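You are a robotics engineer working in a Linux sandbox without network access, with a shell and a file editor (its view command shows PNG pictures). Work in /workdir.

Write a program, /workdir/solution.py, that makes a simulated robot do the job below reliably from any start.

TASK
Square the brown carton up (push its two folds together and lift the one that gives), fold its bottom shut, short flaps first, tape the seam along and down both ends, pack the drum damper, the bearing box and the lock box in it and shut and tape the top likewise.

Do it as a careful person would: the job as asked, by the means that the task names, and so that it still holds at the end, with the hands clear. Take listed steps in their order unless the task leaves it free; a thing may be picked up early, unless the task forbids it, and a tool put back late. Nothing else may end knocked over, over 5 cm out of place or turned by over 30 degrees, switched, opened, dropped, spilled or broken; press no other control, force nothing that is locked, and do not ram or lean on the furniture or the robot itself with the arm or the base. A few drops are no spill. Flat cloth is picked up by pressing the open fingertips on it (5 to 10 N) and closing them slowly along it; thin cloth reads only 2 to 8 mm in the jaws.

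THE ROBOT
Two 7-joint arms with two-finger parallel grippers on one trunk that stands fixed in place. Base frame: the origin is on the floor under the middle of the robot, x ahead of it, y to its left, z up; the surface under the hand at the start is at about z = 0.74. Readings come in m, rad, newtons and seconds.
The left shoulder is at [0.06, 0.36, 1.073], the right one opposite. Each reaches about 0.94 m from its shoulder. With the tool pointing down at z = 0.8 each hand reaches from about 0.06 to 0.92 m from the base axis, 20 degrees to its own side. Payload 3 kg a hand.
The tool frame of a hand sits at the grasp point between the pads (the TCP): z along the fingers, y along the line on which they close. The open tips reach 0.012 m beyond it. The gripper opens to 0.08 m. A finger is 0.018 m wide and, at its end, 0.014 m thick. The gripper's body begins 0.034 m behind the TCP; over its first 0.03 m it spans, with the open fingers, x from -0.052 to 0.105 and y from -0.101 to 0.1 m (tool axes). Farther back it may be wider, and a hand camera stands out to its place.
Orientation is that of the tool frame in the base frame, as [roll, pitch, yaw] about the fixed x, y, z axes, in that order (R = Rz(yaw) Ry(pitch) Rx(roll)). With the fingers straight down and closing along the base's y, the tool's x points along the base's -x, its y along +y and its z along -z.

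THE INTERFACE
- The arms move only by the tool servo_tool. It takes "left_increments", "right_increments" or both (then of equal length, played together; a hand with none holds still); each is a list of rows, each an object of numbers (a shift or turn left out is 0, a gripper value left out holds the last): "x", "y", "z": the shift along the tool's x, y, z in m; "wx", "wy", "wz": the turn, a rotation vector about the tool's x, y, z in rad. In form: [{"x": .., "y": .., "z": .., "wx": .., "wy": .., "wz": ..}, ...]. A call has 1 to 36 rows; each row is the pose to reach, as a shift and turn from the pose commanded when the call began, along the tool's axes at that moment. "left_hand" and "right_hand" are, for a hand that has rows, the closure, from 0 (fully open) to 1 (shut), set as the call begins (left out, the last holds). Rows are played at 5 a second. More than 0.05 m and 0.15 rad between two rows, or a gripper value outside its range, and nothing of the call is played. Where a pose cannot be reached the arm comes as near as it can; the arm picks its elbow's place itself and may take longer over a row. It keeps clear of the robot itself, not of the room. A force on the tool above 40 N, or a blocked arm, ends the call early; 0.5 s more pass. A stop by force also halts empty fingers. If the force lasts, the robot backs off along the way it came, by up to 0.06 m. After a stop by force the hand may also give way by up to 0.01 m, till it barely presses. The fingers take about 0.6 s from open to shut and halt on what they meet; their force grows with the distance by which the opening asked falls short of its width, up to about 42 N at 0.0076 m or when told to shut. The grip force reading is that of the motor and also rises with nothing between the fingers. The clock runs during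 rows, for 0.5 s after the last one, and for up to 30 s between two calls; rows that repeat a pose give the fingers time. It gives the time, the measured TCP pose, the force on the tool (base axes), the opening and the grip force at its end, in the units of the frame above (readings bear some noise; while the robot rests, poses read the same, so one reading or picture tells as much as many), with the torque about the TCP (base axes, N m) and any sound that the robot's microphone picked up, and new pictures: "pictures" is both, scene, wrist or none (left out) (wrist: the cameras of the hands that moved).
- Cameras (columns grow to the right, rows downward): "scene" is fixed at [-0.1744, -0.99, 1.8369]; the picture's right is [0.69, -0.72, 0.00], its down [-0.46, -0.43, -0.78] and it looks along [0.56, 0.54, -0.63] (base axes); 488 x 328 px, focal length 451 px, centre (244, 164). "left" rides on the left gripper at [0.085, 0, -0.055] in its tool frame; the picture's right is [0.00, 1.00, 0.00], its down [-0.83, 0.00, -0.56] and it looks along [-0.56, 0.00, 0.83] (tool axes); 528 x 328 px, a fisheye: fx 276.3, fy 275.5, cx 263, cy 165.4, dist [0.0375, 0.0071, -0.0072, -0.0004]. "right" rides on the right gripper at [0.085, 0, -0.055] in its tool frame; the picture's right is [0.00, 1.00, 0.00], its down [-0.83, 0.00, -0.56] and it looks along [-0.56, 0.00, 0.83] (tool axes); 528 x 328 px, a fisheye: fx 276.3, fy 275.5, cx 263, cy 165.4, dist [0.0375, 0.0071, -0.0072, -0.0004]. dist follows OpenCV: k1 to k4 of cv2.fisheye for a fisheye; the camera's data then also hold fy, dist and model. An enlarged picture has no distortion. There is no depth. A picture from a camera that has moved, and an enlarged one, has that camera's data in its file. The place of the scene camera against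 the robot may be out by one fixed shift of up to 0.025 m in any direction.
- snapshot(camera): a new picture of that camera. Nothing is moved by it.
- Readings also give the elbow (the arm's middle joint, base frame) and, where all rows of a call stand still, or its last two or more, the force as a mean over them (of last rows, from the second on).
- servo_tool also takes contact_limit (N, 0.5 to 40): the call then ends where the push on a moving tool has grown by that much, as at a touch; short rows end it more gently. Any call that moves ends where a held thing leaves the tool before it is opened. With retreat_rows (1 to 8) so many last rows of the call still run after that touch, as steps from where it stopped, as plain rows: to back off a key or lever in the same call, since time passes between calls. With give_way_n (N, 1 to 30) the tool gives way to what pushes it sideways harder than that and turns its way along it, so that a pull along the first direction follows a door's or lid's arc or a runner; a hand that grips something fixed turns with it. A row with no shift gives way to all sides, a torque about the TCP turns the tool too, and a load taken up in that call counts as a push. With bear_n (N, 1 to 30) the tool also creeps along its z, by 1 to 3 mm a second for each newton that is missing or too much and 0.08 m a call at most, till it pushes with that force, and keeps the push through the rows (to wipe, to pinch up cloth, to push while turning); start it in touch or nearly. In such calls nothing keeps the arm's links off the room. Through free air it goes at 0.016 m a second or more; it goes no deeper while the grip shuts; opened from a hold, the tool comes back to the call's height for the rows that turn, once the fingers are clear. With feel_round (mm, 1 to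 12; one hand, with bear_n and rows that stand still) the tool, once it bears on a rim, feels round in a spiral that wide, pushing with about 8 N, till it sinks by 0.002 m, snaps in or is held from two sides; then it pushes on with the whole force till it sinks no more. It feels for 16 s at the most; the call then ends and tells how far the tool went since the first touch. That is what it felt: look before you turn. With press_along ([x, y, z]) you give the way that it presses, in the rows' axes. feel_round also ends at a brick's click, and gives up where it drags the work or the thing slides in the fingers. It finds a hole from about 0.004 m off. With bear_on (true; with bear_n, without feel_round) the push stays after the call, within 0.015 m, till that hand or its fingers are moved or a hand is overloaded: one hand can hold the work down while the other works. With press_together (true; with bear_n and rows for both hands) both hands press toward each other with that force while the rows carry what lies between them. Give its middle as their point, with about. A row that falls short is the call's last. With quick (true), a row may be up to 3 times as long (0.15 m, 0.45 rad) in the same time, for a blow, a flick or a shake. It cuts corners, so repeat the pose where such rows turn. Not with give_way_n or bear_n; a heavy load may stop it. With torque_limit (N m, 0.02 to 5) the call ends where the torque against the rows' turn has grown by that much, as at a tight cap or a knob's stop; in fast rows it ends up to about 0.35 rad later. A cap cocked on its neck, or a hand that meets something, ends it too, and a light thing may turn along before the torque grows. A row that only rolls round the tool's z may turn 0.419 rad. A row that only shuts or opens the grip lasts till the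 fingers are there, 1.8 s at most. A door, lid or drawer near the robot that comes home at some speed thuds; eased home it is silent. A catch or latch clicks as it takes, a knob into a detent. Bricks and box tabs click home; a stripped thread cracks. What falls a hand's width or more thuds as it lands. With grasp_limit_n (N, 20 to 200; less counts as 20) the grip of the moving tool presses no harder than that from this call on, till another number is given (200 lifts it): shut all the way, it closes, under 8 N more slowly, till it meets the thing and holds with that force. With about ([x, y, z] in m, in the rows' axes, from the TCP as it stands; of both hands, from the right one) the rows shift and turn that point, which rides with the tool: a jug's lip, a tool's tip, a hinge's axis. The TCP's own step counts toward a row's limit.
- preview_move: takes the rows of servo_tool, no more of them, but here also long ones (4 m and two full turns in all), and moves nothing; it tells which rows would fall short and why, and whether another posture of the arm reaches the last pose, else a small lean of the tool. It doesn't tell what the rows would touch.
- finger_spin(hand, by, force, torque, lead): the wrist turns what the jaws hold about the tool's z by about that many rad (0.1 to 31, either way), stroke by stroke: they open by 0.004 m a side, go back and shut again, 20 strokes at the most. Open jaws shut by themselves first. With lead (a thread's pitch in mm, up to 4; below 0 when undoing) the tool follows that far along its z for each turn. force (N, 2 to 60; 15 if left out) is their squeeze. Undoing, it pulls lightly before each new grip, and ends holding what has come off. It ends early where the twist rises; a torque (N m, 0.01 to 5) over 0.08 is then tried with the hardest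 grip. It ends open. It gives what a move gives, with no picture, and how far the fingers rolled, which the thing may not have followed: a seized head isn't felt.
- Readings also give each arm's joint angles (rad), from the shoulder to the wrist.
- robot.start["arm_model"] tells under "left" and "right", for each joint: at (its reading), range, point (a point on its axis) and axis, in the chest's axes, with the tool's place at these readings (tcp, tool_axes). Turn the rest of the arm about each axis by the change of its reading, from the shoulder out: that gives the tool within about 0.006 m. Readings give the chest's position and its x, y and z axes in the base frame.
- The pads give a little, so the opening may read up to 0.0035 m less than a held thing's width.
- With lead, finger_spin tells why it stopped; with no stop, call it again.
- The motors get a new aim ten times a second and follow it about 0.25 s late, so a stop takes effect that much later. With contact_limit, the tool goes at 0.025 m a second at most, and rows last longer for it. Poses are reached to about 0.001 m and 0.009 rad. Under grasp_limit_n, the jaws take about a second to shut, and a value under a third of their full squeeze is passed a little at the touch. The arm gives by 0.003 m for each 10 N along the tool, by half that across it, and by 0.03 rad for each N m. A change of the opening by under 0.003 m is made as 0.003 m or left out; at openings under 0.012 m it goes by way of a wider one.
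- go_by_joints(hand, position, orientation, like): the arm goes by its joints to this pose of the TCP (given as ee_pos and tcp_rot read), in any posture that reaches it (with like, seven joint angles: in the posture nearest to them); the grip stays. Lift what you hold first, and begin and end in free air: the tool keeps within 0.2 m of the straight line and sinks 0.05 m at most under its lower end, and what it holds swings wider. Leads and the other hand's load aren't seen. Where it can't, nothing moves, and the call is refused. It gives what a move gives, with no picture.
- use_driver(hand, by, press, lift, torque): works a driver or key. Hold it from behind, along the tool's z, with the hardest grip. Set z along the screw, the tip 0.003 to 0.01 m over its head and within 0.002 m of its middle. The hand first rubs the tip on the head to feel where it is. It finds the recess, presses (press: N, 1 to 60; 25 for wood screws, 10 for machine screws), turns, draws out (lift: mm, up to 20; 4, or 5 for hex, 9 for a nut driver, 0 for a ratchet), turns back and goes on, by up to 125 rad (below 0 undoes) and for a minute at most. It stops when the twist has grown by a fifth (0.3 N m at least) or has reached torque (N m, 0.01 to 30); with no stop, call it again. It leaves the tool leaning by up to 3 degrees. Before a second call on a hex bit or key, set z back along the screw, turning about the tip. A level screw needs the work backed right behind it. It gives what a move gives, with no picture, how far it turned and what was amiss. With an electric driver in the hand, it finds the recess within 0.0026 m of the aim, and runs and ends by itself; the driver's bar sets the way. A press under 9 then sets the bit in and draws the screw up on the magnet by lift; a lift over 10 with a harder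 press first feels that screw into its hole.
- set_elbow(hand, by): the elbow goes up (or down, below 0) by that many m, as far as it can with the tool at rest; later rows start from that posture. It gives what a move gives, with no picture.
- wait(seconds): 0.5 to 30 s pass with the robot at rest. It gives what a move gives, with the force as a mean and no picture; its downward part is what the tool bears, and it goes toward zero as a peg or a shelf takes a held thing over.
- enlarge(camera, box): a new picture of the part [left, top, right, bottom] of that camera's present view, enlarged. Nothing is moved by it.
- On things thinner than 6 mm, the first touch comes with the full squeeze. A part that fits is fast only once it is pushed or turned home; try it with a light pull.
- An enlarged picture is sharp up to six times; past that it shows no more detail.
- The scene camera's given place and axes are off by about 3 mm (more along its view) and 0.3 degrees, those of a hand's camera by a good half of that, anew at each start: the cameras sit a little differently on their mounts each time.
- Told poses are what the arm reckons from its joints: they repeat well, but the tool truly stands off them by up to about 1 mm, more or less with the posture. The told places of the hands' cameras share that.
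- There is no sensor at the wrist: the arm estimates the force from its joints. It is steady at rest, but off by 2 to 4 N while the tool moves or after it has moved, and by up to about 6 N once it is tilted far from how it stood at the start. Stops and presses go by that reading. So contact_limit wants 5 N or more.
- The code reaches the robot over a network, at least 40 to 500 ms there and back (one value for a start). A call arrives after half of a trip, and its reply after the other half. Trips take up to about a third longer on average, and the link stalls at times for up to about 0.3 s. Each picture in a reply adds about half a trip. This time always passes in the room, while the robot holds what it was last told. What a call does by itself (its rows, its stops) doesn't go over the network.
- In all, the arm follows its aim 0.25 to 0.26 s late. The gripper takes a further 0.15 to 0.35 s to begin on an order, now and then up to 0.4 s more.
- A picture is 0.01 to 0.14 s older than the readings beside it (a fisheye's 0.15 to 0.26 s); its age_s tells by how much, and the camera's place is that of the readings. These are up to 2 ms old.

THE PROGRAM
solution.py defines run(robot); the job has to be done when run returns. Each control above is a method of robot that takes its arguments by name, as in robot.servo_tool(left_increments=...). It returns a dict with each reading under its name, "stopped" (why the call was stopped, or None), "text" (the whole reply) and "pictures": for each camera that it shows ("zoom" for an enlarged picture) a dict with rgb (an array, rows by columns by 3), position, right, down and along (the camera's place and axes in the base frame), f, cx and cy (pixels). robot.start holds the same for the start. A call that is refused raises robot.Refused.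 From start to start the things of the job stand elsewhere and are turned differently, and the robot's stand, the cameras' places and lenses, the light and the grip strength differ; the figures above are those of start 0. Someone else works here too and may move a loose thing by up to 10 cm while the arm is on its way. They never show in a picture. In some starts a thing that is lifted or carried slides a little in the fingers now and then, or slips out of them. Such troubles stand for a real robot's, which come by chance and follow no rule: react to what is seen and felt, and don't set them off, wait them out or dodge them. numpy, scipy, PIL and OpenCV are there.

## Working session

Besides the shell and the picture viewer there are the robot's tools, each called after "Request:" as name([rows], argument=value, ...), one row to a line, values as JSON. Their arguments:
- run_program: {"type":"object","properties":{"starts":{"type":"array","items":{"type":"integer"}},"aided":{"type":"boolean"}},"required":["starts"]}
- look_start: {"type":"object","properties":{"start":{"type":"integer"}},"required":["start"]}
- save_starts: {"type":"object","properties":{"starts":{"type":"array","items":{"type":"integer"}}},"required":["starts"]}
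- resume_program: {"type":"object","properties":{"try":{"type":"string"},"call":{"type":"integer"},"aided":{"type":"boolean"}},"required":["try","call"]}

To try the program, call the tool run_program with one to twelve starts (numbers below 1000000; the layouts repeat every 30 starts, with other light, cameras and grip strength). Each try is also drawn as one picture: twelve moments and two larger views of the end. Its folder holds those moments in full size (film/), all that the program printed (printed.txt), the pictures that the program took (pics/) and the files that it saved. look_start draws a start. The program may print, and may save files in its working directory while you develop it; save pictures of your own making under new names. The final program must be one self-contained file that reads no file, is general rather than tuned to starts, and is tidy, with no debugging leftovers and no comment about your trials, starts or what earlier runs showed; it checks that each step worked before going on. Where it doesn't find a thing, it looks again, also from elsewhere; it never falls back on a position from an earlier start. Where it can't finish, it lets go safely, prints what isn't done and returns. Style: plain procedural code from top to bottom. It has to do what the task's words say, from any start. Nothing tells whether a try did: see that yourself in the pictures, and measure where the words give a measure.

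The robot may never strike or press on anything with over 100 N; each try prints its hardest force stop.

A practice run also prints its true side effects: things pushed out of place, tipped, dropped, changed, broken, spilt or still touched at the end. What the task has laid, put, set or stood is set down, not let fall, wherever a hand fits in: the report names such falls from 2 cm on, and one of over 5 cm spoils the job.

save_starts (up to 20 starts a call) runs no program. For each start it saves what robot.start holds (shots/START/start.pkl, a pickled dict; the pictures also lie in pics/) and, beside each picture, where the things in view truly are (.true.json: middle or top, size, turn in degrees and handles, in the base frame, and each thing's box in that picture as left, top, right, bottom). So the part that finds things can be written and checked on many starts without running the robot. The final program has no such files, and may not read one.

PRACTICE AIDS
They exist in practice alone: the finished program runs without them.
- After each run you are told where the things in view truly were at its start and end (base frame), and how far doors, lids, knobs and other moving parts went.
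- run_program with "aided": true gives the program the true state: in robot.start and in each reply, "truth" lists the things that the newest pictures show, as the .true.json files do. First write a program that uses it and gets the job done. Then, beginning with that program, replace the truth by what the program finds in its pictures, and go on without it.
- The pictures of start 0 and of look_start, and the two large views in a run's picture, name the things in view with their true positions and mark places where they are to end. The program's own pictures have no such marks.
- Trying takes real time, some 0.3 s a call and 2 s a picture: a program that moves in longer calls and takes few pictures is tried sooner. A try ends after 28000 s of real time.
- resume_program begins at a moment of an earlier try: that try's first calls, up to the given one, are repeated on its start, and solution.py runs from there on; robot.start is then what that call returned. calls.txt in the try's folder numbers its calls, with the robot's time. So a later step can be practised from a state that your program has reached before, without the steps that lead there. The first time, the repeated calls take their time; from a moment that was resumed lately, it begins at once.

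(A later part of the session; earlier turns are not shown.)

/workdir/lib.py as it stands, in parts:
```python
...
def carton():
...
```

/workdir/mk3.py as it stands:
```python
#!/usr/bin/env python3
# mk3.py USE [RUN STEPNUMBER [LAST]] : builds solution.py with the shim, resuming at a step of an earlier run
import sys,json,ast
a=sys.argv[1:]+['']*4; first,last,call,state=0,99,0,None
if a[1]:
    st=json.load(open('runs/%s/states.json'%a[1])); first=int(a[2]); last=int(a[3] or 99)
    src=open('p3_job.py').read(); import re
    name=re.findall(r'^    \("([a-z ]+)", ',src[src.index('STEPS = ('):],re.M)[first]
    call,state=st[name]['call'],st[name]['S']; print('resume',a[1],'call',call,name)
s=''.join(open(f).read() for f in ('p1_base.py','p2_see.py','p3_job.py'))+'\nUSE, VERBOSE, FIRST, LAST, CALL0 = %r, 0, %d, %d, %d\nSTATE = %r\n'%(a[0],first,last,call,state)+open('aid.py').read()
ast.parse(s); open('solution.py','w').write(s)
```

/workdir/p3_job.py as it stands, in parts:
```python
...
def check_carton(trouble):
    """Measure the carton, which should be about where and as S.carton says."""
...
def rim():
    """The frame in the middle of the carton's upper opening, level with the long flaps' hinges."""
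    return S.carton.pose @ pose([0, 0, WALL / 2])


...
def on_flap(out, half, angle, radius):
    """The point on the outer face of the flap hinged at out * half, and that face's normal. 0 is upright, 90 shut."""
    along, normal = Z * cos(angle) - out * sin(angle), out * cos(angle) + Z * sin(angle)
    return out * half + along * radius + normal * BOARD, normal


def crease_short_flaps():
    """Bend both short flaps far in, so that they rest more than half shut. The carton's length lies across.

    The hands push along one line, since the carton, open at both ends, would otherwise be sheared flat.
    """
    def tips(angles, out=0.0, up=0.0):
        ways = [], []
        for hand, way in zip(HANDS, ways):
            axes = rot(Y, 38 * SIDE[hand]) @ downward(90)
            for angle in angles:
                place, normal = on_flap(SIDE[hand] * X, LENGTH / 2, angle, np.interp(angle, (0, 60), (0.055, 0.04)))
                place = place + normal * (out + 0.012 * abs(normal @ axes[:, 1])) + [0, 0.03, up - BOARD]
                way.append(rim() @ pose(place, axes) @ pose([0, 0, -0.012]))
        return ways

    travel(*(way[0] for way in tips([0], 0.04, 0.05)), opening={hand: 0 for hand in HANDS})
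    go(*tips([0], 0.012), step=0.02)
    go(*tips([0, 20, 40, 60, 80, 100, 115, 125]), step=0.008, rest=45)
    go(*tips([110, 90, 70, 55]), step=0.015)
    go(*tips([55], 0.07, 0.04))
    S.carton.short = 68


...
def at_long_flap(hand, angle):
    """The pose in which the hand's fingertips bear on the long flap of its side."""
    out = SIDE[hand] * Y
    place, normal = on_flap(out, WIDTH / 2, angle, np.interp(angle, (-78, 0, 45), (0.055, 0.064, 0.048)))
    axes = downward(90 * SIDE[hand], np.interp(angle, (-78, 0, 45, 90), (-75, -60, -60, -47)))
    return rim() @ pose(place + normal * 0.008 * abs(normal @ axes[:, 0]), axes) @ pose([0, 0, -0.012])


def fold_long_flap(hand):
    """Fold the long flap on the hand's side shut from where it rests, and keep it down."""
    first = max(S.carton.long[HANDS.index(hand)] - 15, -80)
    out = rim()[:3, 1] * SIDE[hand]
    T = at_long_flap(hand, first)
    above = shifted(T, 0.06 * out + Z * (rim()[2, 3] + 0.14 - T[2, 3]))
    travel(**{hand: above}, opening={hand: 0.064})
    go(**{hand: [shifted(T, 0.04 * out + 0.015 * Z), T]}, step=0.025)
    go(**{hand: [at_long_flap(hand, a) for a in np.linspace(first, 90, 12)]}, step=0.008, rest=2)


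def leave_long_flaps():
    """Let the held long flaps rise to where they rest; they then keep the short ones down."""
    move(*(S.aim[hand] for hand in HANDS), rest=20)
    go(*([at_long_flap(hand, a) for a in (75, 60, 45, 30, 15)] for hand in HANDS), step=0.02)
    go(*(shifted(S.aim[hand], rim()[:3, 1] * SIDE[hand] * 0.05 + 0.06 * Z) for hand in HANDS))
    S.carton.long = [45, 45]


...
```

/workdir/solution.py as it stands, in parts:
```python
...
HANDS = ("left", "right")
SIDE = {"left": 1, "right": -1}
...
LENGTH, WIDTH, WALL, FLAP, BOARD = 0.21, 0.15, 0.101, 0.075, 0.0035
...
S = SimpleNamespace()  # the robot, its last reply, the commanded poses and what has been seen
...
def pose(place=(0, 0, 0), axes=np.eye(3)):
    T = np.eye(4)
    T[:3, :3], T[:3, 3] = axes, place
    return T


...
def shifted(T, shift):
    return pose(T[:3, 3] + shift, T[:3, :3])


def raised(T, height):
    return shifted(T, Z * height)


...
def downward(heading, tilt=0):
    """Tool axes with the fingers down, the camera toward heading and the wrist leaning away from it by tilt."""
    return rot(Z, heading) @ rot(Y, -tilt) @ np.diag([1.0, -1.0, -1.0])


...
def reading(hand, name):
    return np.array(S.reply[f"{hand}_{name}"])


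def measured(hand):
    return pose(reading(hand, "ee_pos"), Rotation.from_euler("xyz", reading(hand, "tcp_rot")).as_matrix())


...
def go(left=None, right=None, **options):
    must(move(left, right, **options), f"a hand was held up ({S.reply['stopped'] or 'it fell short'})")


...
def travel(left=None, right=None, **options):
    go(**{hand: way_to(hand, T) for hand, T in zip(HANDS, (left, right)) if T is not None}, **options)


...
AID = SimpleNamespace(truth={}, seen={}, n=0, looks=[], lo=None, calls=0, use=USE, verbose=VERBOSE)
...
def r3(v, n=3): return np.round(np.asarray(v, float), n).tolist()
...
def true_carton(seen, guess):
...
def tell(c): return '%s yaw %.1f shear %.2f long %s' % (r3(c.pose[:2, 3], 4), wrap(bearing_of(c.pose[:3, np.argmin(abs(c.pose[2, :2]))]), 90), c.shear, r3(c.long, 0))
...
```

Request:
resume_program(try="039_start6", call=95, aided=true)

```text
start 6: the program ran to its end; ended at 197 s after 25 calls; force stops 0; side effects: wj carton left bottom is still touched; wj carton right bottom is still touched; wj carton front bottom is still touched; picture: runs/040_start6/film.png
truly, at the start (base frame, m): brown carton middle [0.692, -0.172, 0.742], turned -63.0 degrees; drum damper middle [0.761, 0.059, 0.753], turned -41.0 degrees; brown carton inside top [0.653, -0.192, 0.818], turned -63.0 degrees; bearing box middle [0.61, 0.147, 0.752], turned -84.0 degrees; lock box middle [0.791, 0.185, 0.759], turned -11.0 degrees; brown carton back bottom flap middle [0.68, -0.346, 0.751], turned to 0.0 degrees (shut 90.0, open 0.0); brown carton front bottom flap middle [0.613, -0.212, 0.742], turned to 0.0 degrees (shut 90.0, open 0.0); brown carton back wall middle [0.759, -0.306, 0.751], turned to 178.0 degrees (shut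 90.0, open 0.0); brown carton left bottom flap middle [0.603, -0.183, 0.748], turned to 0.0 degrees (shut 90.0, open 0.0); red tape gun middle [0.762, -0.5, 0.769], turned 6.0 degrees; brown carton left wall middle [0.679, -0.145, 0.748], turned to 2.0 degrees (shut 90.0, open 0.0); brown carton back top flap middle [0.839, -0.267, 0.751], turned to 0.0 degrees (shut 90.0, open 0.0); brown carton front top flap middle [0.772, -0.133, 0.742], turned to 0.0 degrees (shut 90.0, open 0.0); brown carton left top flap middle [0.755, -0.107, 0.748], turned to 0.0 degrees (shut 90.0, open 0.0)
truly, at the end (base frame, m): brown carton middle [0.665, -0.03, 0.867], turned -180.0 degrees; drum damper middle [0.725, 0.31, 0.753], turned 0.0 degrees; brown carton front bottom flap middle [0.665, -0.035, 0.955], turned to 6.5 degrees (shut 90.0, open 0.0); brown carton back bottom flap middle [0.659, -0.184, 0.955], turned to -0.1 degrees (shut 90.0, open 0.0); brown carton right bottom flap middle [0.593, -0.109, 0.914], turned to 89.5 degrees (shut 90.0, open 0.0); brown carton left bottom flap middle [0.731, -0.106, 0.914], turned to 89.7 degrees (shut 90.0, open 0.0); brown carton back wall middle [0.659, -0.184, 0.866], turned to 92.6 degrees (shut 90.0, open 0.0); brown carton right wall middle [0.555, -0.107, 0.867], turned to 87.4 degrees (shut 90.0, open 0.0); brown carton back top flap middle [0.659, -0.181, 0.778], turned to 3.9 degrees (shut 90.0, open 0.0); brown carton front top flap middle [0.665, -0.031, 0.778], turned to 1.0 degrees (shut 90.0, open 0.0); brown carton right top flap middle [0.555, -0.107, 0.782], turned to -0.0 degrees (shut 90.0, open 0.0); leaflet middle [1.006, -0.104, 0.873], turned -89.0 degrees; red tape gun middle [0.762, -0.5, 0.769],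 turned 6.0 degrees
truly, parts that move: brown carton back bottom flap turns from 90 (shut) to 0 (open) degrees: 0 at the start, -0.1 to 0 on the way, -0.1 at the end; brown carton front bottom flap turns from 90 (shut) to 0 (open) degrees: 0 at the start, 0 to 9.1 on the way, 6.5 at the end; brown carton back wall turns from 90 (shut) to 0 (open) degrees: 178 at the start, 90.1 to 178 on the way, 92.6 at the end; brown carton left bottom flap turns from 90 (shut) to 0 (open) degrees: 0 at the start, 0 to 120.1 on the way, 89.7 at the end; brown carton left wall turns from 90 (shut) to 0 (open) degrees: 2 at the start, 2 to 89.9 on the way, 88.9 at the end; brown carton back top flap turns from 90 (shut) to 0 (open) degrees: 0 at the start, 0 to 5.2 on the way, 3.9 at the end; brown carton front top flap turns from 90 (shut) to 0 (open) degrees: 0 at the start, 0 to 1 on the way, 1 at the end; brown carton left top flap turns from 90 (shut) to 0 (open) degrees: 0 at the start, 0 to 0 on the way, 0 at the end
held [0.66, -0.0801] yaw 0.2 shear 0.02 long [0.0, -0.0] dz 0.0008 tip 0.0 short [89.8, 89.6] other [1.0, 0.8, 0.0, -0.0] l [0.0, 0.0, 0.0] F[1.0, 2.0, 1.0] r [0.0, 0.0, 0.0] F[0.0, 0.0, 2.0]
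-5 [0.6605, -0.08] yaw -0.0 shear 0.02 long [0.0, -0.0] dz 0.0008 tip 0.0 short [89.6, 89.4] other [1.0, 0.6, 0.0, -0.0] l [-0.4, -0.9, -0.2] F[2.0, 2.0, 2.0] r [-0.1, 0.0, 0.2] F[-1.0, 1.0, 2.0]
4 [0.6605, -0.0803] yaw 0.1 shear 0.02 long [4.0, -0.0] dz 0.0011 tip 0.3 short [89.7, 89.5] other [1.0, 0.7, 0.0, -0.0] l [0.3, 0.1, -0.2] F[1.0, 4.0, 3.0] r [-0.1, -0.4, 0.3] F[-1.0, -1.0, 2.0]
13 [0.6615, -0.085] yaw -0.0 shear 0.03 long [8.0, -0.0] dz 0.0024 tip 1.1 short [90.3, 90.1] other [1.0, 2.2, 0.0, -0.0] l [-0.5, 0.4, 0.4] F[2.0, 6.0, 4.0] r [-0.1, -0.2, 0.3] F[-1.0, -1.0, 2.0]
23 [0.662, -0.0933] yaw 0.1 shear 0.05 long [9.0, -0.0] dz 0.0026 tip 1.6 short [90.4, 90.3] other [1.0, 5.2, None, -0.0] l [-0.3, 0.3, 0.9] F[2.0, 7.0, 4.0] r [-0.1, -0.4, 0.5] F[-1.0, -1.0, 3.0]
33 [0.662, -0.1069] yaw 0.2 shear 0.05 long [6.0, -0.0] dz 0.0011 tip 0.2 short [89.7, 89.5] other [1.0, 3.9, None, -0.0] l [0.4, -0.0, 0.8] F[3.0, 6.0, 4.0] r [-0.2, 0.0, 0.3] F[-1.0, -0.0, 2.0]
The carton is packed and taped at the bottom and the top.
```

```bash
cd /workdir && python3 - <<'E'
s=open('p3_job.py').read()
old=s[s.index("def fold_long_flap(hand):"):s.index("def leave_long_flaps")]
new='''def at_flap_edge(hand, angle):
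    """The pose in which the fingers' ends bear on the long flap's edge, so that they also press the carton down."""
    corner = on_flap(SIDE[hand] * Y, WIDTH / 2, angle, FLAP - 0.002)[0]
    return rim() @ pose(corner, downward(90 * SIDE[hand], np.interp(angle, (15, 45), (-35, -47)))) @ pose([0.001, 0, -0.012])


def fold_long_flap(hand):
    """Fold the long flap on the hand's side shut from where it rests, and keep it down."""
    rest = S.carton.long[HANDS.index(hand)]
    if rest > -20:
        path = [at_flap_edge(hand, a) for a in np.linspace(rest, 45, 7)] + [at_long_flap(hand, a) for a in (65, 78, 90)]
        before = path[0] @ pose([0, 0, -0.015])
    else:
        path = [at_long_flap(hand, a) for a in np.linspace(max(rest - 15, -80), 90, 12)]
        before = shifted(path[0], [0, 0.04 * SIDE[hand], 0.015])
    travel(**{hand: shifted(before, [0, 0.02 * SIDE[hand], rim()[2, 3] + 0.14 - before[2, 3]])}, opening={hand: 0.064})
    go(**{hand: before}, step=0.025)
    go(**{hand: path}, step=0.006, rest=2)


'''
s=s.replace(old,new)
s=s.replace("115, 125]), step=0.008, rest=45)","115, 125]), step=0.008, rest=10)").replace("S.carton.short = 68","S.carton.short = 65")
open('p3_job.py','w').write(s)
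E
cat > x1.py <<'E'
def peek(tag=''):
    AID.seen = {}; r = S.robot.snapshot(camera='scene'); S.robot.snapshot(camera='left'); S.robot.snapshot(camera='right'); c = true_carton(AID.seen, S.carton)
    print(tag, tell(c), c.note[:40], *['%s %s F%s' % (h[0], r3((measured(h) - S.aim[h])[:3, 3] * 1000, 1), r3(reading(h, 'contact_force'), 0)) for h in HANDS])
def exp():
    S.carton.pose = pose([0.66, -0.08, 0.8655]); S.carton.short = 90
    T = at_flap_edge('left', 0) @ pose([0, 0, -0.015]); travel(shifted(T, [0, 0.02, 0.05]), opening={'left': 0.064}); go(T, step=0.025)
    for a in (0, 8, 15, 30, 45):
        go(at_flap_edge('left', a), step=0.006, rest=2); peek(a)
    for a in (65, 78, 90):
        go(at_long_flap('left', a), step=0.006, rest=2); peek(a)
    go(right=raised(S.aim["right"], 0.12), step=0.02); peek()
    fold_long_flap("right"); peek()
    leave_long_flaps(); check_carton('x')
STEPS = STEPS[:4] + (('exp', exp),) + STEPS[5:]
E
python3 mk3.py '' 039_start6 4; sed -i 's/, 4, 99, 72$/, 4, 99, 95/' solution.py; cat x1.py >> solution.py
```

```text
resume 039_start6 call 72 folding the bottom shut
```

Request:
resume_program(try="039_start6", call=95, aided=true)

```text
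start 6: the program ran to its end; ended at 497 s after 188 calls; force stops 0; side effects: bearing box was let fall 3 cm into its place; picture: runs/041_start6/film.png
truly, at the start (base frame, m): brown carton middle [0.692, -0.172, 0.742], turned -63.0 degrees; drum damper middle [0.761, 0.059, 0.753], turned -41.0 degrees; brown carton inside top [0.653, -0.192, 0.818], turned -63.0 degrees; bearing box middle [0.61, 0.147, 0.752], turned -84.0 degrees; lock box middle [0.791, 0.185, 0.759], turned -11.0 degrees; brown carton back bottom flap middle [0.68, -0.346, 0.751], turned to 0.0 degrees (shut 90.0, open 0.0); brown carton front bottom flap middle [0.613, -0.212, 0.742], turned to 0.0 degrees (shut 90.0, open 0.0); brown carton back wall middle [0.759, -0.306, 0.751], turned to 178.0 degrees (shut 90.0, open 0.0); brown carton left bottom flap middle [0.603, -0.183, 0.748], turned to 0.0 degrees (shut 90.0, open 0.0); red tape gun middle [0.762, -0.5, 0.769], turned 6.0 degrees; brown carton left wall middle [0.679, -0.145, 0.748], turned to 2.0 degrees (shut 90.0, open 0.0); brown carton back top flap middle [0.839, -0.267, 0.751], turned to 0.0 degrees (shut 90.0, open 0.0); brown carton front top flap middle [0.772, -0.133, 0.742], turned to 0.0 degrees (shut 90.0, open 0.0); brown carton left top flap middle [0.755, -0.107, 0.748], turned to 0.0 degrees (shut 90.0, open 0.0)
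truly, at the end (base frame, m): brown carton middle [0.661, -0.005, 0.792], turned -2.0 degrees; drum damper middle [0.662, -0.117, 0.761], turned -11.0 degrees; brown carton inside top [0.659, -0.082, 0.748], turned -2.0 degrees; bearing box middle [0.716, -0.069, 0.759], turned 89.0 degrees; lock box middle [0.635, -0.065, 0.766], turned -1.0 degrees; brown carton left top flap middle [0.581, -0.078, 0.866], turned to 45.9 degrees (shut 90.0, open 0.0); brown carton back top flap middle [0.658, -0.194, 0.856], turned to -69.8 degrees (shut 90.0, open 0.0); brown carton right top flap middle [0.74, -0.085, 0.866], turned to 44.4 degrees (shut 90.0, open 0.0); brown carton left wall middle [0.553, -0.078, 0.792], turned to 88.6 degrees (shut 90.0, open 0.0); brown carton front top flap middle [0.663, 0.031, 0.857], turned to -68.8 degrees (shut 90.0, open 0.0); brown carton back wall middle [0.659, -0.159, 0.792], turned to 91.4 degrees (shut 90.0, open 0.0); brown carton right wall middle [0.767, -0.086, 0.792], turned to 88.6 degrees (shut 90.0, open 0.0); brown carton left bottom flap middle [0.592, -0.078, 0.745], turned to 89.8 degrees (shut 90.0, open 0.0); brown carton back bottom flap middle [0.661, -0.12, 0.742], turned to 90.0 degrees (shut 90.0, open 0.0); brown carton right bottom flap middle [0.729, -0.085, 0.745], turned to 89.8 degrees (shut 90.0, open 0.0); brown carton front bottom flap middle [0.66, -0.043, 0.742], turned to 90.1 degrees (shut 90.0, open 0.0)
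truly, parts that move: brown carton back bottom flap turns from 90 (shut) to 0 (open) degrees: 0 at the start, -0.1 to 90.3 on the way, 90 at the end; brown carton front bottom flap turns from 90 (shut) to 0 (open) degrees: 0 at the start, 0 to 90.3 on the way, 90.1 at the end; brown carton back wall turns from 90 (shut) to 0 (open) degrees: 178 at the start, 91.1 to 178 on the way, 91.4 at the end; brown carton left bottom flap turns from 90 (shut) to 0 (open) degrees: 0 at the start, 0 to 90 on the way, 89.8 at the end; brown carton left wall turns from 90 (shut) to 0 (open) degrees: 2 at the start, 2 to 88.7 on the way, 88.6 at the end; brown carton back top flap turns from 90 (shut) to 0 (open) degrees: 0 at the start, -129.5 to 4.6 on the way, -69.8 at the end; brown carton front top flap turns from 90 (shut) to 0 (open) degrees: 0 at the start, -128.1 to 1.5 on the way, -68.8 at the end; brown carton left top flap turns from 90 (shut) to 0 (open) degrees: 0 at the start, 0 to 85.6 on the way, 45.9 at the end
0 [0.6605, -0.08] yaw 0.1 shear 0.02 long [1.0, -0.0] dz 0.0009 tip 0.0 short [89.5, 89.4] oth l [-0.2, -0.1, 2.8] F[0.0, 3.0, 8.0] r [-0.2, 0.0, 0.3] F[0.0, -0.0, 2.0]
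8 [0.6607, -0.081] yaw 0.1 shear 0.03 long [8.0, -0.0] dz 0.0009 tip 0.0 short [89.5, 89.4] oth l [0.3, 0.7, 2.6] F[1.0, 3.0, 6.0] r [-0.2, -0.2, 0.3] F[0.0, -1.0, 2.0]
15 [0.661, -0.084] yaw 0.1 shear 0.03 long [12.0, -0.0] dz 0.0008 tip 0.0 short [89.5, 89.3] oth l [0.8, 1.1, 2.8] F[2.0, 5.0, 7.0] r [-0.2, -0.2, 0.3] F[-0.0, -1.0, 2.0]
30 [0.6607, -0.0855] yaw 0.4 shear 0.03 long [25.0, -0.0] dz 0.0008 tip 0.1 short [89.5, 89.3] oth l [0.4, 0.8, 3.9] F[2.0, 4.0, 10.0] r [-0.4, 0.0, 0.3] F[-1.0, -0.0, 2.0]
45 [0.661, -0.0856] yaw 0.2 shear 0.03 long [40.0, -0.0] dz 0.0008 tip 0.1 short [89.5, 89.3] oth l [0.6, 0.6, 3.1] F[2.0, 3.0, 8.0] r [-0.2, 0.0, 0.3] F[-0.0, -0.0, 2.0]
65 [0.661, -0.082] yaw 0.2 shear 0.03 long [61.0, -0.0] dz 0.0008 tip 0.0 short [89.6, 89.4] oth l [0.4, -1.5, 3.9] F[-1.0, 2.0, 10.0] r [-0.3, 0.1, 0.2] F[-1.0, -1.0, 2.0]
78 [0.661, -0.082] yaw 0.1 shear 0.03 long [74.0, -0.0] dz 0.0008 tip 0.0 short [89.5, 89.4] oth l [0.4, -1.0, 2.7] F[0.0, 2.0, 10.0] r [-0.3, 0.1, 0.3] F[-1.0, -0.0, 2.0]
90 [0.661, -0.082] yaw 0.1 shear 0.03 long [86.0, -0.0] dz 0.0008 tip 0.0 short [89.5, 89.3] oth l [0.2, -0.1, 3.5] F[0.0, 3.0, 9.0] r [-0.3, -0.1, 0.3] F[-1.0, -1.0, 2.0]
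 [0.661, -0.082] yaw 0.1 shear 0.03 long [86.0, -0.0] dz 0.0008 tip 0.0 short [89.6, 89.4] oth l [0.2, -0.2, 3.0] F[0.0, 3.0, 8.0] r [-0.7, 0.3, 0.0] F[0.0, 2.0, -1.0]
 [0.6613, -0.0821] yaw 0.4 shear 0.03 long [86.0, 86.0] dz 0.0008 tip 0.0 short [89.6, 89.6] oth l [0.6, -0.2, 2.7] F[1.0, 3.0, 7.0] r [0.5, -0.1, 2.9] F[4.0, 2.0, 6.0]
Stopped: a hand was held up (it fell short). Not done: folding the top shut; taping the top.
```

```bash
cd /workdir && ls && wc -l p1_base.py p2_see.py p3_job.py aid.py mk3.py && cat p1_base.py
```

```text
aid.py
e1.py
e10.py
e11.py
e12.py
e13.py
e14.py
e15.py
e16.py
e17.py
e18.py
e19.py
e2.py
e3.py
e4.py
e5.py
e6.py
e7.py
e8.py
e9.py
fake.py
gun.py
kin.py
lib.py
mk.sh
mk2.sh
mk3.py
mont.py
ov.py
p1_base.py
p2_see.py
p3_job.py
pics
runs
shots
solution.py
start0
t1.py
t2.py
v
x1.py
  239 p1_base.py
   24 p2_see.py
  715 p3_job.py
  146 aid.py
   11 mk3.py
 1135 total
"""Square up a flat carton, shut and tape its bottom, pack three parts, shut and tape its top.

Lengths are in m and angles in degrees. Poses are 4 x 4 matrices in the base frame.
"""
from contextlib import suppress
from types import SimpleNamespace

import cv2
import numpy as np
from scipy.spatial.transform import Rotation

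X, Y, Z = np.eye(3)
HANDS = ("left", "right")
SIDE = {"left": 1, "right": -1}
TABLE = 0.74

# The carton: inner length and width, wall height, flap length, board thickness.
LENGTH, WIDTH, WALL, FLAP, BOARD = 0.21, 0.15, 0.101, 0.075, 0.0035

DAMPER, BEARING, LOCK = "drum damper", "bearing box", "lock box"
PARTS = {DAMPER: (0.166, 0.026, 0.027), BEARING: (0.056, 0.056, 0.024), LOCK: (0.09, 0.05, 0.038)}

# The tape gun's frame lies on the table under its middle, x toward its roller.
GUN_GRIP = np.array([-0.043, -0.017, 0.030])
GUN_ROLLER = np.array([0.141, -0.0505, 0.029])

S = SimpleNamespace()  # the robot, its last reply, the commanded poses and what has been seen


class NotDone(Exception):
    """A step could not be finished."""


def must(worked, trouble):
    if not worked:
        raise NotDone(trouble)


# ---------------------------------------------------------------- geometry

def unit(v):
    return np.asarray(v, float) / np.linalg.norm(v)


def sin(angle):
    return np.sin(np.radians(angle))


def cos(angle):
    return np.cos(np.radians(angle))


def wrap(angle, period=360):
    return (angle + period / 2) % period - period / 2


def bearing_of(v):
    return np.degrees(np.arctan2(v[1], v[0]))


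def rot(axis, angle):
    return Rotation.from_rotvec(unit(axis) * np.radians(angle)).as_matrix()


def pose(place=(0, 0, 0), axes=np.eye(3)):
    T = np.eye(4)
    T[:3, :3], T[:3, 3] = axes, place
    return T


def on_table(x, y, yaw=0):
    return pose([x, y, TABLE], rot(Z, yaw))


def inv(T):
    return pose(-T[:3, :3].T @ T[:3, 3], T[:3, :3].T)


def at(T, points):
    return np.asarray(points, float) @ T[:3, :3].T + T[:3, 3]


def shifted(T, shift):
    return pose(T[:3, 3] + shift, T[:3, :3])


def raised(T, height):
    return shifted(T, Z * height)


def turn_between(A, B):
    return Rotation.from_matrix(A[:3, :3].T @ B[:3, :3]).as_rotvec()


def apart(A, B):
    return np.linalg.norm(A[:3, 3] - B[:3, 3]), np.degrees(np.linalg.norm(turn_between(A, B)))


def blend(A, B, s):
    turn = Rotation.from_rotvec(s * turn_between(A, B)).as_matrix()
    return pose(A[:3, 3] + s * (B[:3, 3] - A[:3, 3]), A[:3, :3] @ turn)


def corners(low, high):
    return np.array([(x, y, z) for x in (low[0], high[0]) for y in (low[1], high[1]) for z in (low[2], high[2])])


def downward(heading, tilt=0):
    """Tool axes with the fingers down, the camera toward heading and the wrist leaning away from it by tilt."""
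    return rot(Z, heading) @ rot(Y, -tilt) @ np.diag([1.0, -1.0, -1.0])


def fingertip(place, axes, edge):
    """The tool pose that puts a fingertip edge at place: +1 is the camera's side, -1 the other."""
    return pose(place, axes) @ pose([-0.008 * edge, 0, -0.012])


def shoulder(hand):
    return np.array([0.06, 0.36 * SIDE[hand], 1.073])


def azimuth(hand, T):
    return bearing_of(at(T, [0, 0, -0.21]) - shoulder(hand))


def wrist_roll(hand, T):
    """About how far the last joint is turned at T; it has room from -209 to 119."""
    x, y = T[:3, 0], T[:3, 1]
    return wrap(SIDE[hand] * (bearing_of([x[0] - y[1], x[1] + y[0]]) - azimuth(hand, T)) - 135) - 45


def heading_of(hand, T):
    """The camera's heading, counted within the range that the wrist can roll through."""
    return azimuth(hand, T) + SIDE[hand] * (wrist_roll(hand, T) + 180)


def in_reach(hand, T):
    """Whether the arm gets to T without being stretched out and with room left in its wrist."""
    x, y, z = at(inv(T), shoulder(hand))
    out = (at(T, [0, 0, -0.21]) - shoulder(hand))[:2]
    lean = np.degrees(np.arcsin(T[:2, 2] @ unit(out)))
    return np.hypot(np.hypot(x, y) - 0.088, z + 0.21) < 0.695 and -190 < wrist_roll(hand, T) < 90 and lean < 150 * np.linalg.norm(out) - 46


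# ---------------------------------------------------------------- moving

def reading(hand, name):
    return np.array(S.reply[f"{hand}_{name}"])


def measured(hand):
    return pose(reading(hand, "ee_pos"), Rotation.from_euler("xyz", reading(hand, "tcp_rot")).as_matrix())


def jaws(hand):
    return float(reading(hand, "gripper_width"))


def heard(sound):
    return sound in S.sounds


def row_to(start, T):
    values = [*at(inv(start), T[:3, 3]), *turn_between(start, T)]
    return dict(zip(("x", "y", "z", "wx", "wy", "wz"), map(float, values)))


def move(left=None, right=None, step=0.04, turn=8.0, rest=0, opening=None, **options):
    """Take the hands through their poses together. Returns whether they went all the way."""
    opening = opening or {}
    ways = {hand: way if isinstance(way, list) else [way] for hand, way in zip(HANDS, (left, right)) if way is not None}
    for hand in opening:
        ways.setdefault(hand, [S.aim[hand]])
    legs = max(map(len, ways.values()))
    ways = {hand: [S.aim[hand]] + way + [way[-1]] * (legs - len(way)) for hand, way in ways.items()}
    rows = {hand: [] for hand in ways}
    for i in range(legs):
        count = max(1, int(np.ceil(max(np.max(np.divide(apart(way[i], way[i + 1]), (step, turn))) for way in ways.values()))))
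        for hand, way in ways.items():
            rows[hand] += [blend(way[i], way[i + 1], (k + 1) / count) for k in range(count)]
    rows = {hand: path + path[-1:] * rest for hand, path in rows.items()}
    options.update({f"{hand}_hand": float(np.clip(1 - width / 0.08, 0, 1)) for hand, width in opening.items()})
    S.sounds = ""
    for first in range(0, max(map(len, rows.values())), 36):
        part = {hand: path[first:first + 36] for hand, path in rows.items()}
        increments = {f"{hand}_increments": [row_to(S.aim[hand], T) for T in path] for hand, path in part.items()}
        S.reply = S.robot.servo_tool(**increments, **options)
        S.sounds += "".join(line for line in S.reply["text"].splitlines() if line.startswith("heard"))
        halted = bool(S.reply["stopped"])
        for hand, path in part.items():
            distance, angle = apart(path[-1], measured(hand))
            short = distance > 0.005 + 0.0006 * np.linalg.norm(reading(hand, "contact_force")) or angle > 5
            S.aim[hand] = measured(hand) if S.reply["stopped"] or short else path[-1]
            halted = halted or short
        if halted:
            return False
    return True


def go(left=None, right=None, **options):
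    must(move(left, right, **options), f"a hand was held up ({S.reply['stopped'] or 'it fell short'})")


def set_jaws(hand, width):
    move(opening={hand: width}, rest=4)
    return jaws(hand)


def way_to(hand, T, start=None):
    """Poses on a straight line to T that roll the wrist round the side where it has room."""
    start = S.aim[hand] if start is None else start
    first, last = heading_of(hand, start), heading_of(hand, T)
    A, B = start @ pose(axes=rot(Z, first)), T @ pose(axes=rot(Z, last))
    return [blend(A, B, s) @ pose(axes=rot(Z, -first - s * (last - first))) for s in np.linspace(0, 1, 7)[1:]]


def travel(left=None, right=None, **options):
    go(**{hand: way_to(hand, T) for hand, T in zip(HANDS, (left, right)) if T is not None}, **options)


def lift_to(height, hands=HANDS):
    """Draw the hands straight up, if they are lower."""
    ways = {hand: raised(S.aim[hand], height - S.aim[hand][2, 3]) for hand in hands if S.aim[hand][2, 3] < height - 0.005}
    if ways:
        move(**ways)


def straighten(hands=HANDS):
    """Bring the arms back to their plain posture, in which all joints have room. The hands must be in free air."""
    for hand in hands:
        joints, T = reading(hand, "joint angles"), S.aim[hand]
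        if abs(joints[2]) > 0.35 or abs(joints[4]) > 1.6:
            plain = np.radians([-SIDE[hand] * azimuth(hand, T), 20, 0, 105, 0, 55, wrist_roll(hand, T)])
            with suppress(S.robot.Refused):
                S.reply = S.robot.go_by_joints(hand=hand, position=T[:3, 3].tolist(), like=plain.tolist(),
                                               orientation=Rotation.from_matrix(T[:3, :3]).as_euler("xyz").tolist())
                S.aim[hand] = measured(hand)
```

```bash
cd /workdir && cat p2_see.py && cat aid.py && cat mk3.py
```

```text
# ---------------------------------------------------------------- seeing

# A hand's camera in the tool frame: its place and the way it looks.
CAMERA_PLACE, CAMERA_VIEW = np.array([0.085, 0, -0.055]), np.array([-0.56, 0, 0.83])


def look(hands=HANDS):
    S.reply = S.robot.wait(seconds=0.5)
    return [S.robot.snapshot(camera=hand)["pictures"][hand] for hand in hands]


def panels(carton):
    """The corners of the carton's walls and flaps in its own frame: x along it, z toward the end being worked on."""
    result = []
    for out, along, half, span, low, upper in ((X, Y, LENGTH / 2, WIDTH / 2, BOARD, carton.short), (-X, Y, LENGTH / 2, WIDTH / 2, BOARD, carton.short),
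                                               (Y, X, WIDTH / 2, LENGTH / 2, 0, carton.long[0]), (-Y, X, WIDTH / 2, LENGTH / 2, 0, carton.long[1])):
        height = WALL / 2 - low
        result.append(corners((half, -span, -height), (half + BOARD, span, height)) @ np.array([out, along, Z]))
        for up, angle in ((Z, upper), (-Z, carton.lower)):
            axes = np.array([out * cos(angle) + up * sin(angle), along, up * cos(angle) - out * sin(angle)])
            result.append(out * half + up * height + corners((0, 0.002 - span, 0), (BOARD, span - 0.002, FLAP)) @ axes)
    return [panel + carton.shear * panel[:, 1:2] * X for panel in result]




# ================= development shim (not part of the final program)
import json, time, copy
AID = SimpleNamespace(truth={}, seen={}, n=0, looks=[], lo=None, calls=0, use=USE, verbose=VERBOSE)
LO, HI = np.array([-2.86, -1.73, -2.86, .105, -2.86, -.576, -3.65]), np.array([2.86, 1.73, 2.86, 3.04, 2.86, 3.12, 2.08])
def r3(v, n=3): return np.round(np.asarray(v, float), n).tolist()
def _keep(r, new=False):
    t = r.get('truth')
    if t:
        t = t.get('things', t) if isinstance(t, dict) else t
        if new: AID.seen = {}
        AID.seen.update({a['name']: a for a in t}); AID.truth.update(AID.seen)
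    return r
class Spy:
    def __init__(s, r): s.r = r; s.start = r.start; s.Refused = r.Refused
    def __getattr__(s, name):
        def f(**k):
            import sys
            r = _keep(getattr(s.r, name)(**k)); AID.calls += 1
            if name in ('servo_tool', 'set_elbow', 'go_by_joints'):
                fr = sys._getframe(1); chain = []
                while fr and fr.f_code.co_name != 'run':
                    if fr.f_code.co_name not in ('move', 'go', 'travel', '<lambda>'): chain.append('%s:%d' % (fr.f_code.co_name, fr.f_lineno))
                    fr = fr.f_back
                hs = [h for h in HANDS if h + '_increments' in k or k.get('hand') == h]
                out = []
                for h in hs:
                    q = np.array(r[h + '_joint angles']); m = np.minimum(q - LO, HI - q); m[3] -= 0.35
                    out.append('%s %s F%s w%.4f' % (h[0], r3(r[h + '_ee_pos'], 4), r3(r[h + '_contact_force'], 0), r[h + '_gripper_width']) + (' Q%d %s' % (m.argmin() + 1, r3(q, 2)) if m.min() < 0.12 or name != 'servo_tool' else ''))
                extra = [l[:150] for l in r['text'].split('\n') if l and not l.startswith(('time', 'left_', 'right_', 'chest', 'left joints', 'right joints', 'stops so'))]
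                print('#%d t%.0f %s' % (AID.calls, r['time'], chain[0] if chain else ''), *out, *extra, file=AID.log, flush=True)
                if (r['stopped'] and 'as was asked' not in r['stopped']) or any('reach' in e or 'short' in e for e in extra): print('  ! #%d' % AID.calls, chain[:2], str(r['stopped'] or extra)[:140], file=AID.seelog, flush=True)
            return r
        return f
_look = look
def look(hands=HANDS):
    AID.seen = {}
    pics = _look(hands); AID.n += 1
    AID.looks.append(dict(n=AID.n, call=AID.calls, step=AID.step, hands=list(hands), truth=AID.seen, jaws=[jaws(h) for h in hands], tools=[measured(h).tolist() for h in HANDS], pos=[list(map(float, p['position'])) for p in pics],
                          carton=None if not hasattr(S, 'carton') else {k: np.asarray(v).tolist() for k, v in vars(S.carton).items()}))
    json.dump(AID.looks, open('looks.json', 'w'))
    return pics
def true_carton(seen, guess):
    P = []; Q = []
    side = {'front': (0, -.0765, .0505), 'back': (0, .0765, .0505), 'left': (.107, 0, .047), 'right': (-.107, 0, .047)}
    for n, t in seen.items():
        w = n.split()
        if n == 'brown carton': P.append((0, -.0765, 0)); Q.append(t['centre'])
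        elif n.endswith('wall'): P.append((*side[w[2]][:2], 0)); Q.append(t['centre'])
        elif n.endswith('flap'): s = side[w[2]]; P.append((s[0], s[1], s[2] * (1 if w[3] == 'top' else -1))); Q.append(t['pivot'])
    if len(P) < 4: return None
    th = [t['now'] if 'back' not in n else 180 - t['now'] for n, t in seen.items() if n.endswith('wall')]; th = np.mean(th) if th else 90
    P = np.array(P); Q = np.array(Q); P[:, 0] -= P[:, 1] * cos(th); P[:, 1] *= sin(th)
    R = Rotation.align_vectors(Q - Q.mean(0), P - P.mean(0))[0].as_matrix(); c = Q.mean(0) - R @ P.mean(0)
    sg = np.sign(np.diag(R.T @ guess.pose[:3, :3])); R = R * sg
    off = Rotation.from_matrix(R @ guess.pose[:3, :3].T).as_rotvec(degrees=True)
    end, other = ('top', 'bottom') if sg[2] > 0 else ('bottom', 'top')
    ang = lambda w, e: seen.get('brown carton %s %s flap' % (w, e), {}).get('now')
    names = ('back', 'front') if sg[1] > 0 else ('front', 'back')
    out = copy.deepcopy(guess); out.pose = pose([c[0], c[1], guess.pose[2, 3]], rot(Z, off[2]) @ guess.pose[:3, :3])
    out.shear = -sg[0] * sg[1] / np.tan(np.radians(th)); out.long = [g if ang(n, end) is None else ang(n, end) for n, g in zip(names, guess.long)]
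    sh = [ang(w, end) for w in ('left', 'right') if ang(w, end) is not None]; out.short = min(sh) if sh else guess.short
    out.note = 'dz %.4f tip %.1f short %s other %s' % (c[2] - guess.pose[2, 3], np.hypot(*off[:2]), [ang(w, end) for w in ('left', 'right')], [ang(w, other) for w in side])
    out.bad = np.hypot(*off[:2]) > 15 or th < 45
    return out
def tell(c): return '%s yaw %.1f shear %.2f long %s' % (r3(c.pose[:2, 3], 4), wrap(bearing_of(c.pose[:3, np.argmin(abs(c.pose[2, :2]))]), 90), c.shear, r3(c.long, 0))
def both(name, true, show):
    real = globals().get(name)
    def f(*a):
        t = true(*a); v = None
        if real:
            t0 = time.process_time(); v = real(*a); t0 = time.process_time() - t0
        if show: print(file=None if AID.verbose or name == 'see_carton' else AID.log, end=''); print('   %s #%d' % (name[4:], AID.calls), *[x for x in a[1:] if isinstance(x, str)], show(t, v) + (' (%.1fs)' % t0 if real and t0 > 3 else ''), file=AID.seelog, flush=True)
        return v if name in AID.use or 'all' in AID.use else t
    globals()[name] = f
def t_table(pics): S.edge = getattr(S, 'edge', 0.545)
def t_flat(pics):
    c = AID.seen.get('brown carton') or AID.seen.get('brown carton inside') and None
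    if c: return on_table(*c['centre'][:2], c['yaw'] + 90) @ pose([0, -0.075, 0])
    c = AID.seen.get('brown carton front top flap')
    if c: return on_table(*c['pivot'][:2], bearing_of(np.subtract(c['centre'], c['pivot']))) @ pose([-0.0505, -0.075, 0])
def t_gun(pics):
    g = AID.seen.get('red tape gun')
    if not g and 'see_gun' not in AID.use and 'all' not in AID.use:
        S.robot.snapshot(camera='scene'); g = AID.truth.get('red tape gun')
        if not g:
            keep = dict(S.aim); go(right=pose([0.62, -0.5, 1.1], downward(180))); S.robot.snapshot(camera='right'); g = AID.truth.get('red tape gun'); go(right=keep['right'])
        AID.looks[-1]['truth']['red tape gun'] = g
    return on_table(*g['centre'][:2], g['yaw']) if g else None
def t_part(pics, name, near=None):
    g = AID.seen.get(name)
    if not g: return None
    yaw = g['yaw'] if near is None else bearing_of(near.pose[:3, 0]) + wrap(g['yaw'] - bearing_of(near.pose[:3, 0]), 90 if name == BEARING else 180)
    if name == DAMPER: yaw = AID.rod + wrap(g['yaw'] - AID.rod, 180)
    return SimpleNamespace(name=name, size=PARTS[name], pose=on_table(*g['centre'][:2], yaw))
AID.rod = 20
def t_carton(pics, guess):
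    c = true_carton(AID.seen, guess)
    if c is None: return None
    AID.note = c.note; bad = c.bad; del c.note, c.bad
    return None if bad else c
def t_inside(pics, name):
    g = AID.seen.get(name); AID.note = str(g and (r3(at(inv(rim()), g['centre'])), g['yaw'], g['tilt']))
    return bool(g) and bool(np.all(np.abs(at(inv(rim()), g['centre'])) < (0.1, 0.075, 0.1)))
def planar(t, v):
    if t is None or v is None: return '%s | %s' % tuple(None if a is None else (r3(a[:2, 3]), round(bearing_of(a[:3, 0]))) for a in (t, v))
    return 'true %s %.0f err %s mm %.1f deg' % (r3(t[:2, 3]), bearing_of(t[:3, 0]), r3((v - t)[:2, 3] * 1000, 1), wrap(bearing_of(v[:3, 0]) - bearing_of(t[:3, 0]), 90))
if 'see_table' not in globals():
    see_table = t_table
    def is_table(points): return bool(np.all((points[:, 0] > S.edge) & (points[:, 1] < 0.47)))
both('see_flat', t_flat, planar); both('see_gun', t_gun, planar)
both('see_part', t_part, lambda t, v: planar(t and t.pose, v and v.pose))
both('see_carton', t_carton, lambda t, v: (tell(t) if t else 'None') + ' ' + getattr(AID, 'note', '') + ('' if v is None else ' | SEEN ' + tell(v)))
both('see_inside', t_inside, lambda t, v: '%s %s seen %s' % (t, AID.note, v))
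both('see_tape', lambda pics: True, lambda t, v: str(v))
_run = run
AID.states = {}
def dump(v):
    if isinstance(v, SimpleNamespace): return {'__ns': dump(vars(v))}
    if isinstance(v, dict): return {k: dump(x) for k, x in v.items()}
    if isinstance(v, np.ndarray): return {'__a': v.tolist()}
    if isinstance(v, tuple): return {'__t': [dump(x) for x in v]}
    if isinstance(v, list): return [dump(x) for x in v]
    return v.item() if isinstance(v, np.generic) else v
def undump(v):
        if '__ns' in v: return SimpleNamespace(**undump(v['__ns']))
        if '__a' in v: return np.array(v['__a'])
        if '__t' in v: return tuple(map(undump, v['__t']))
        return {k: undump(x) for k, x in v.items()}
    return [undump(x) for x in v] if isinstance(v, list) else v
def resume(): vars(S).update(undump(STATE))
def _named(name, step):
    def f():
        AID.states[name] = dict(call=AID.calls, S=dump({k: v for k, v in vars(S).items() if k in ('spot', 'edge', 'carton', 'gun', 'parts', 'flat', 'table', 'white')})); json.dump(AID.states, open('states.json', 'w'))
        AID.step = name; print('== %s #%d t%.0f' % (name, AID.calls, S.reply.get('time', 0)), file=AID.seelog, flush=True); print('==', name, file=AID.log); step()
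    return f
def run(robot):
    global STEPS
    AID.log = open('moves.txt', 'w'); AID.seelog = open('seen.txt', 'w'); AID.calls = CALL0; _keep(robot.start); robot = Spy(robot)
    if 'left_ee_pos' not in robot.start: robot.start = robot.wait(seconds=0.5)
    steps = STEPS[FIRST:LAST]
    if FIRST: steps = (('resume', resume),) + steps
    STEPS = tuple((n, _named(n, f)) for n, f in steps)
    _run(robot); AID.log.close()
#!/usr/bin/env python3
# mk3.py USE [RUN STEPNUMBER [LAST]] : builds solution.py with the shim, resuming at a step of an earlier run
import sys,json,ast
a=sys.argv[1:]+['']*4; first,last,call,state=0,99,0,None
if a[1]:
    st=json.load(open('runs/%s/states.json'%a[1])); first=int(a[2]); last=int(a[3] or 99)
    src=open('p3_job.py').read(); import re
    name=re.findall(r'^    \("([a-z ]+)", ',src[src.index('STEPS = ('):],re.M)[first]
    call,state=st[name]['call'],st[name]['S']; print('resume',a[1],'call',call,name)
s=''.join(open(f).read() for f in ('p1_base.py','p2_see.py','p3_job.py'))+'\nUSE, VERBOSE, FIRST, LAST, CALL0 = %r, 0, %d, %d, %d\nSTATE = %r\n'%(a[0],first,last,call,state)+open('aid.py').read()
ast.parse(s); open('solution.py','w').write(s)
```

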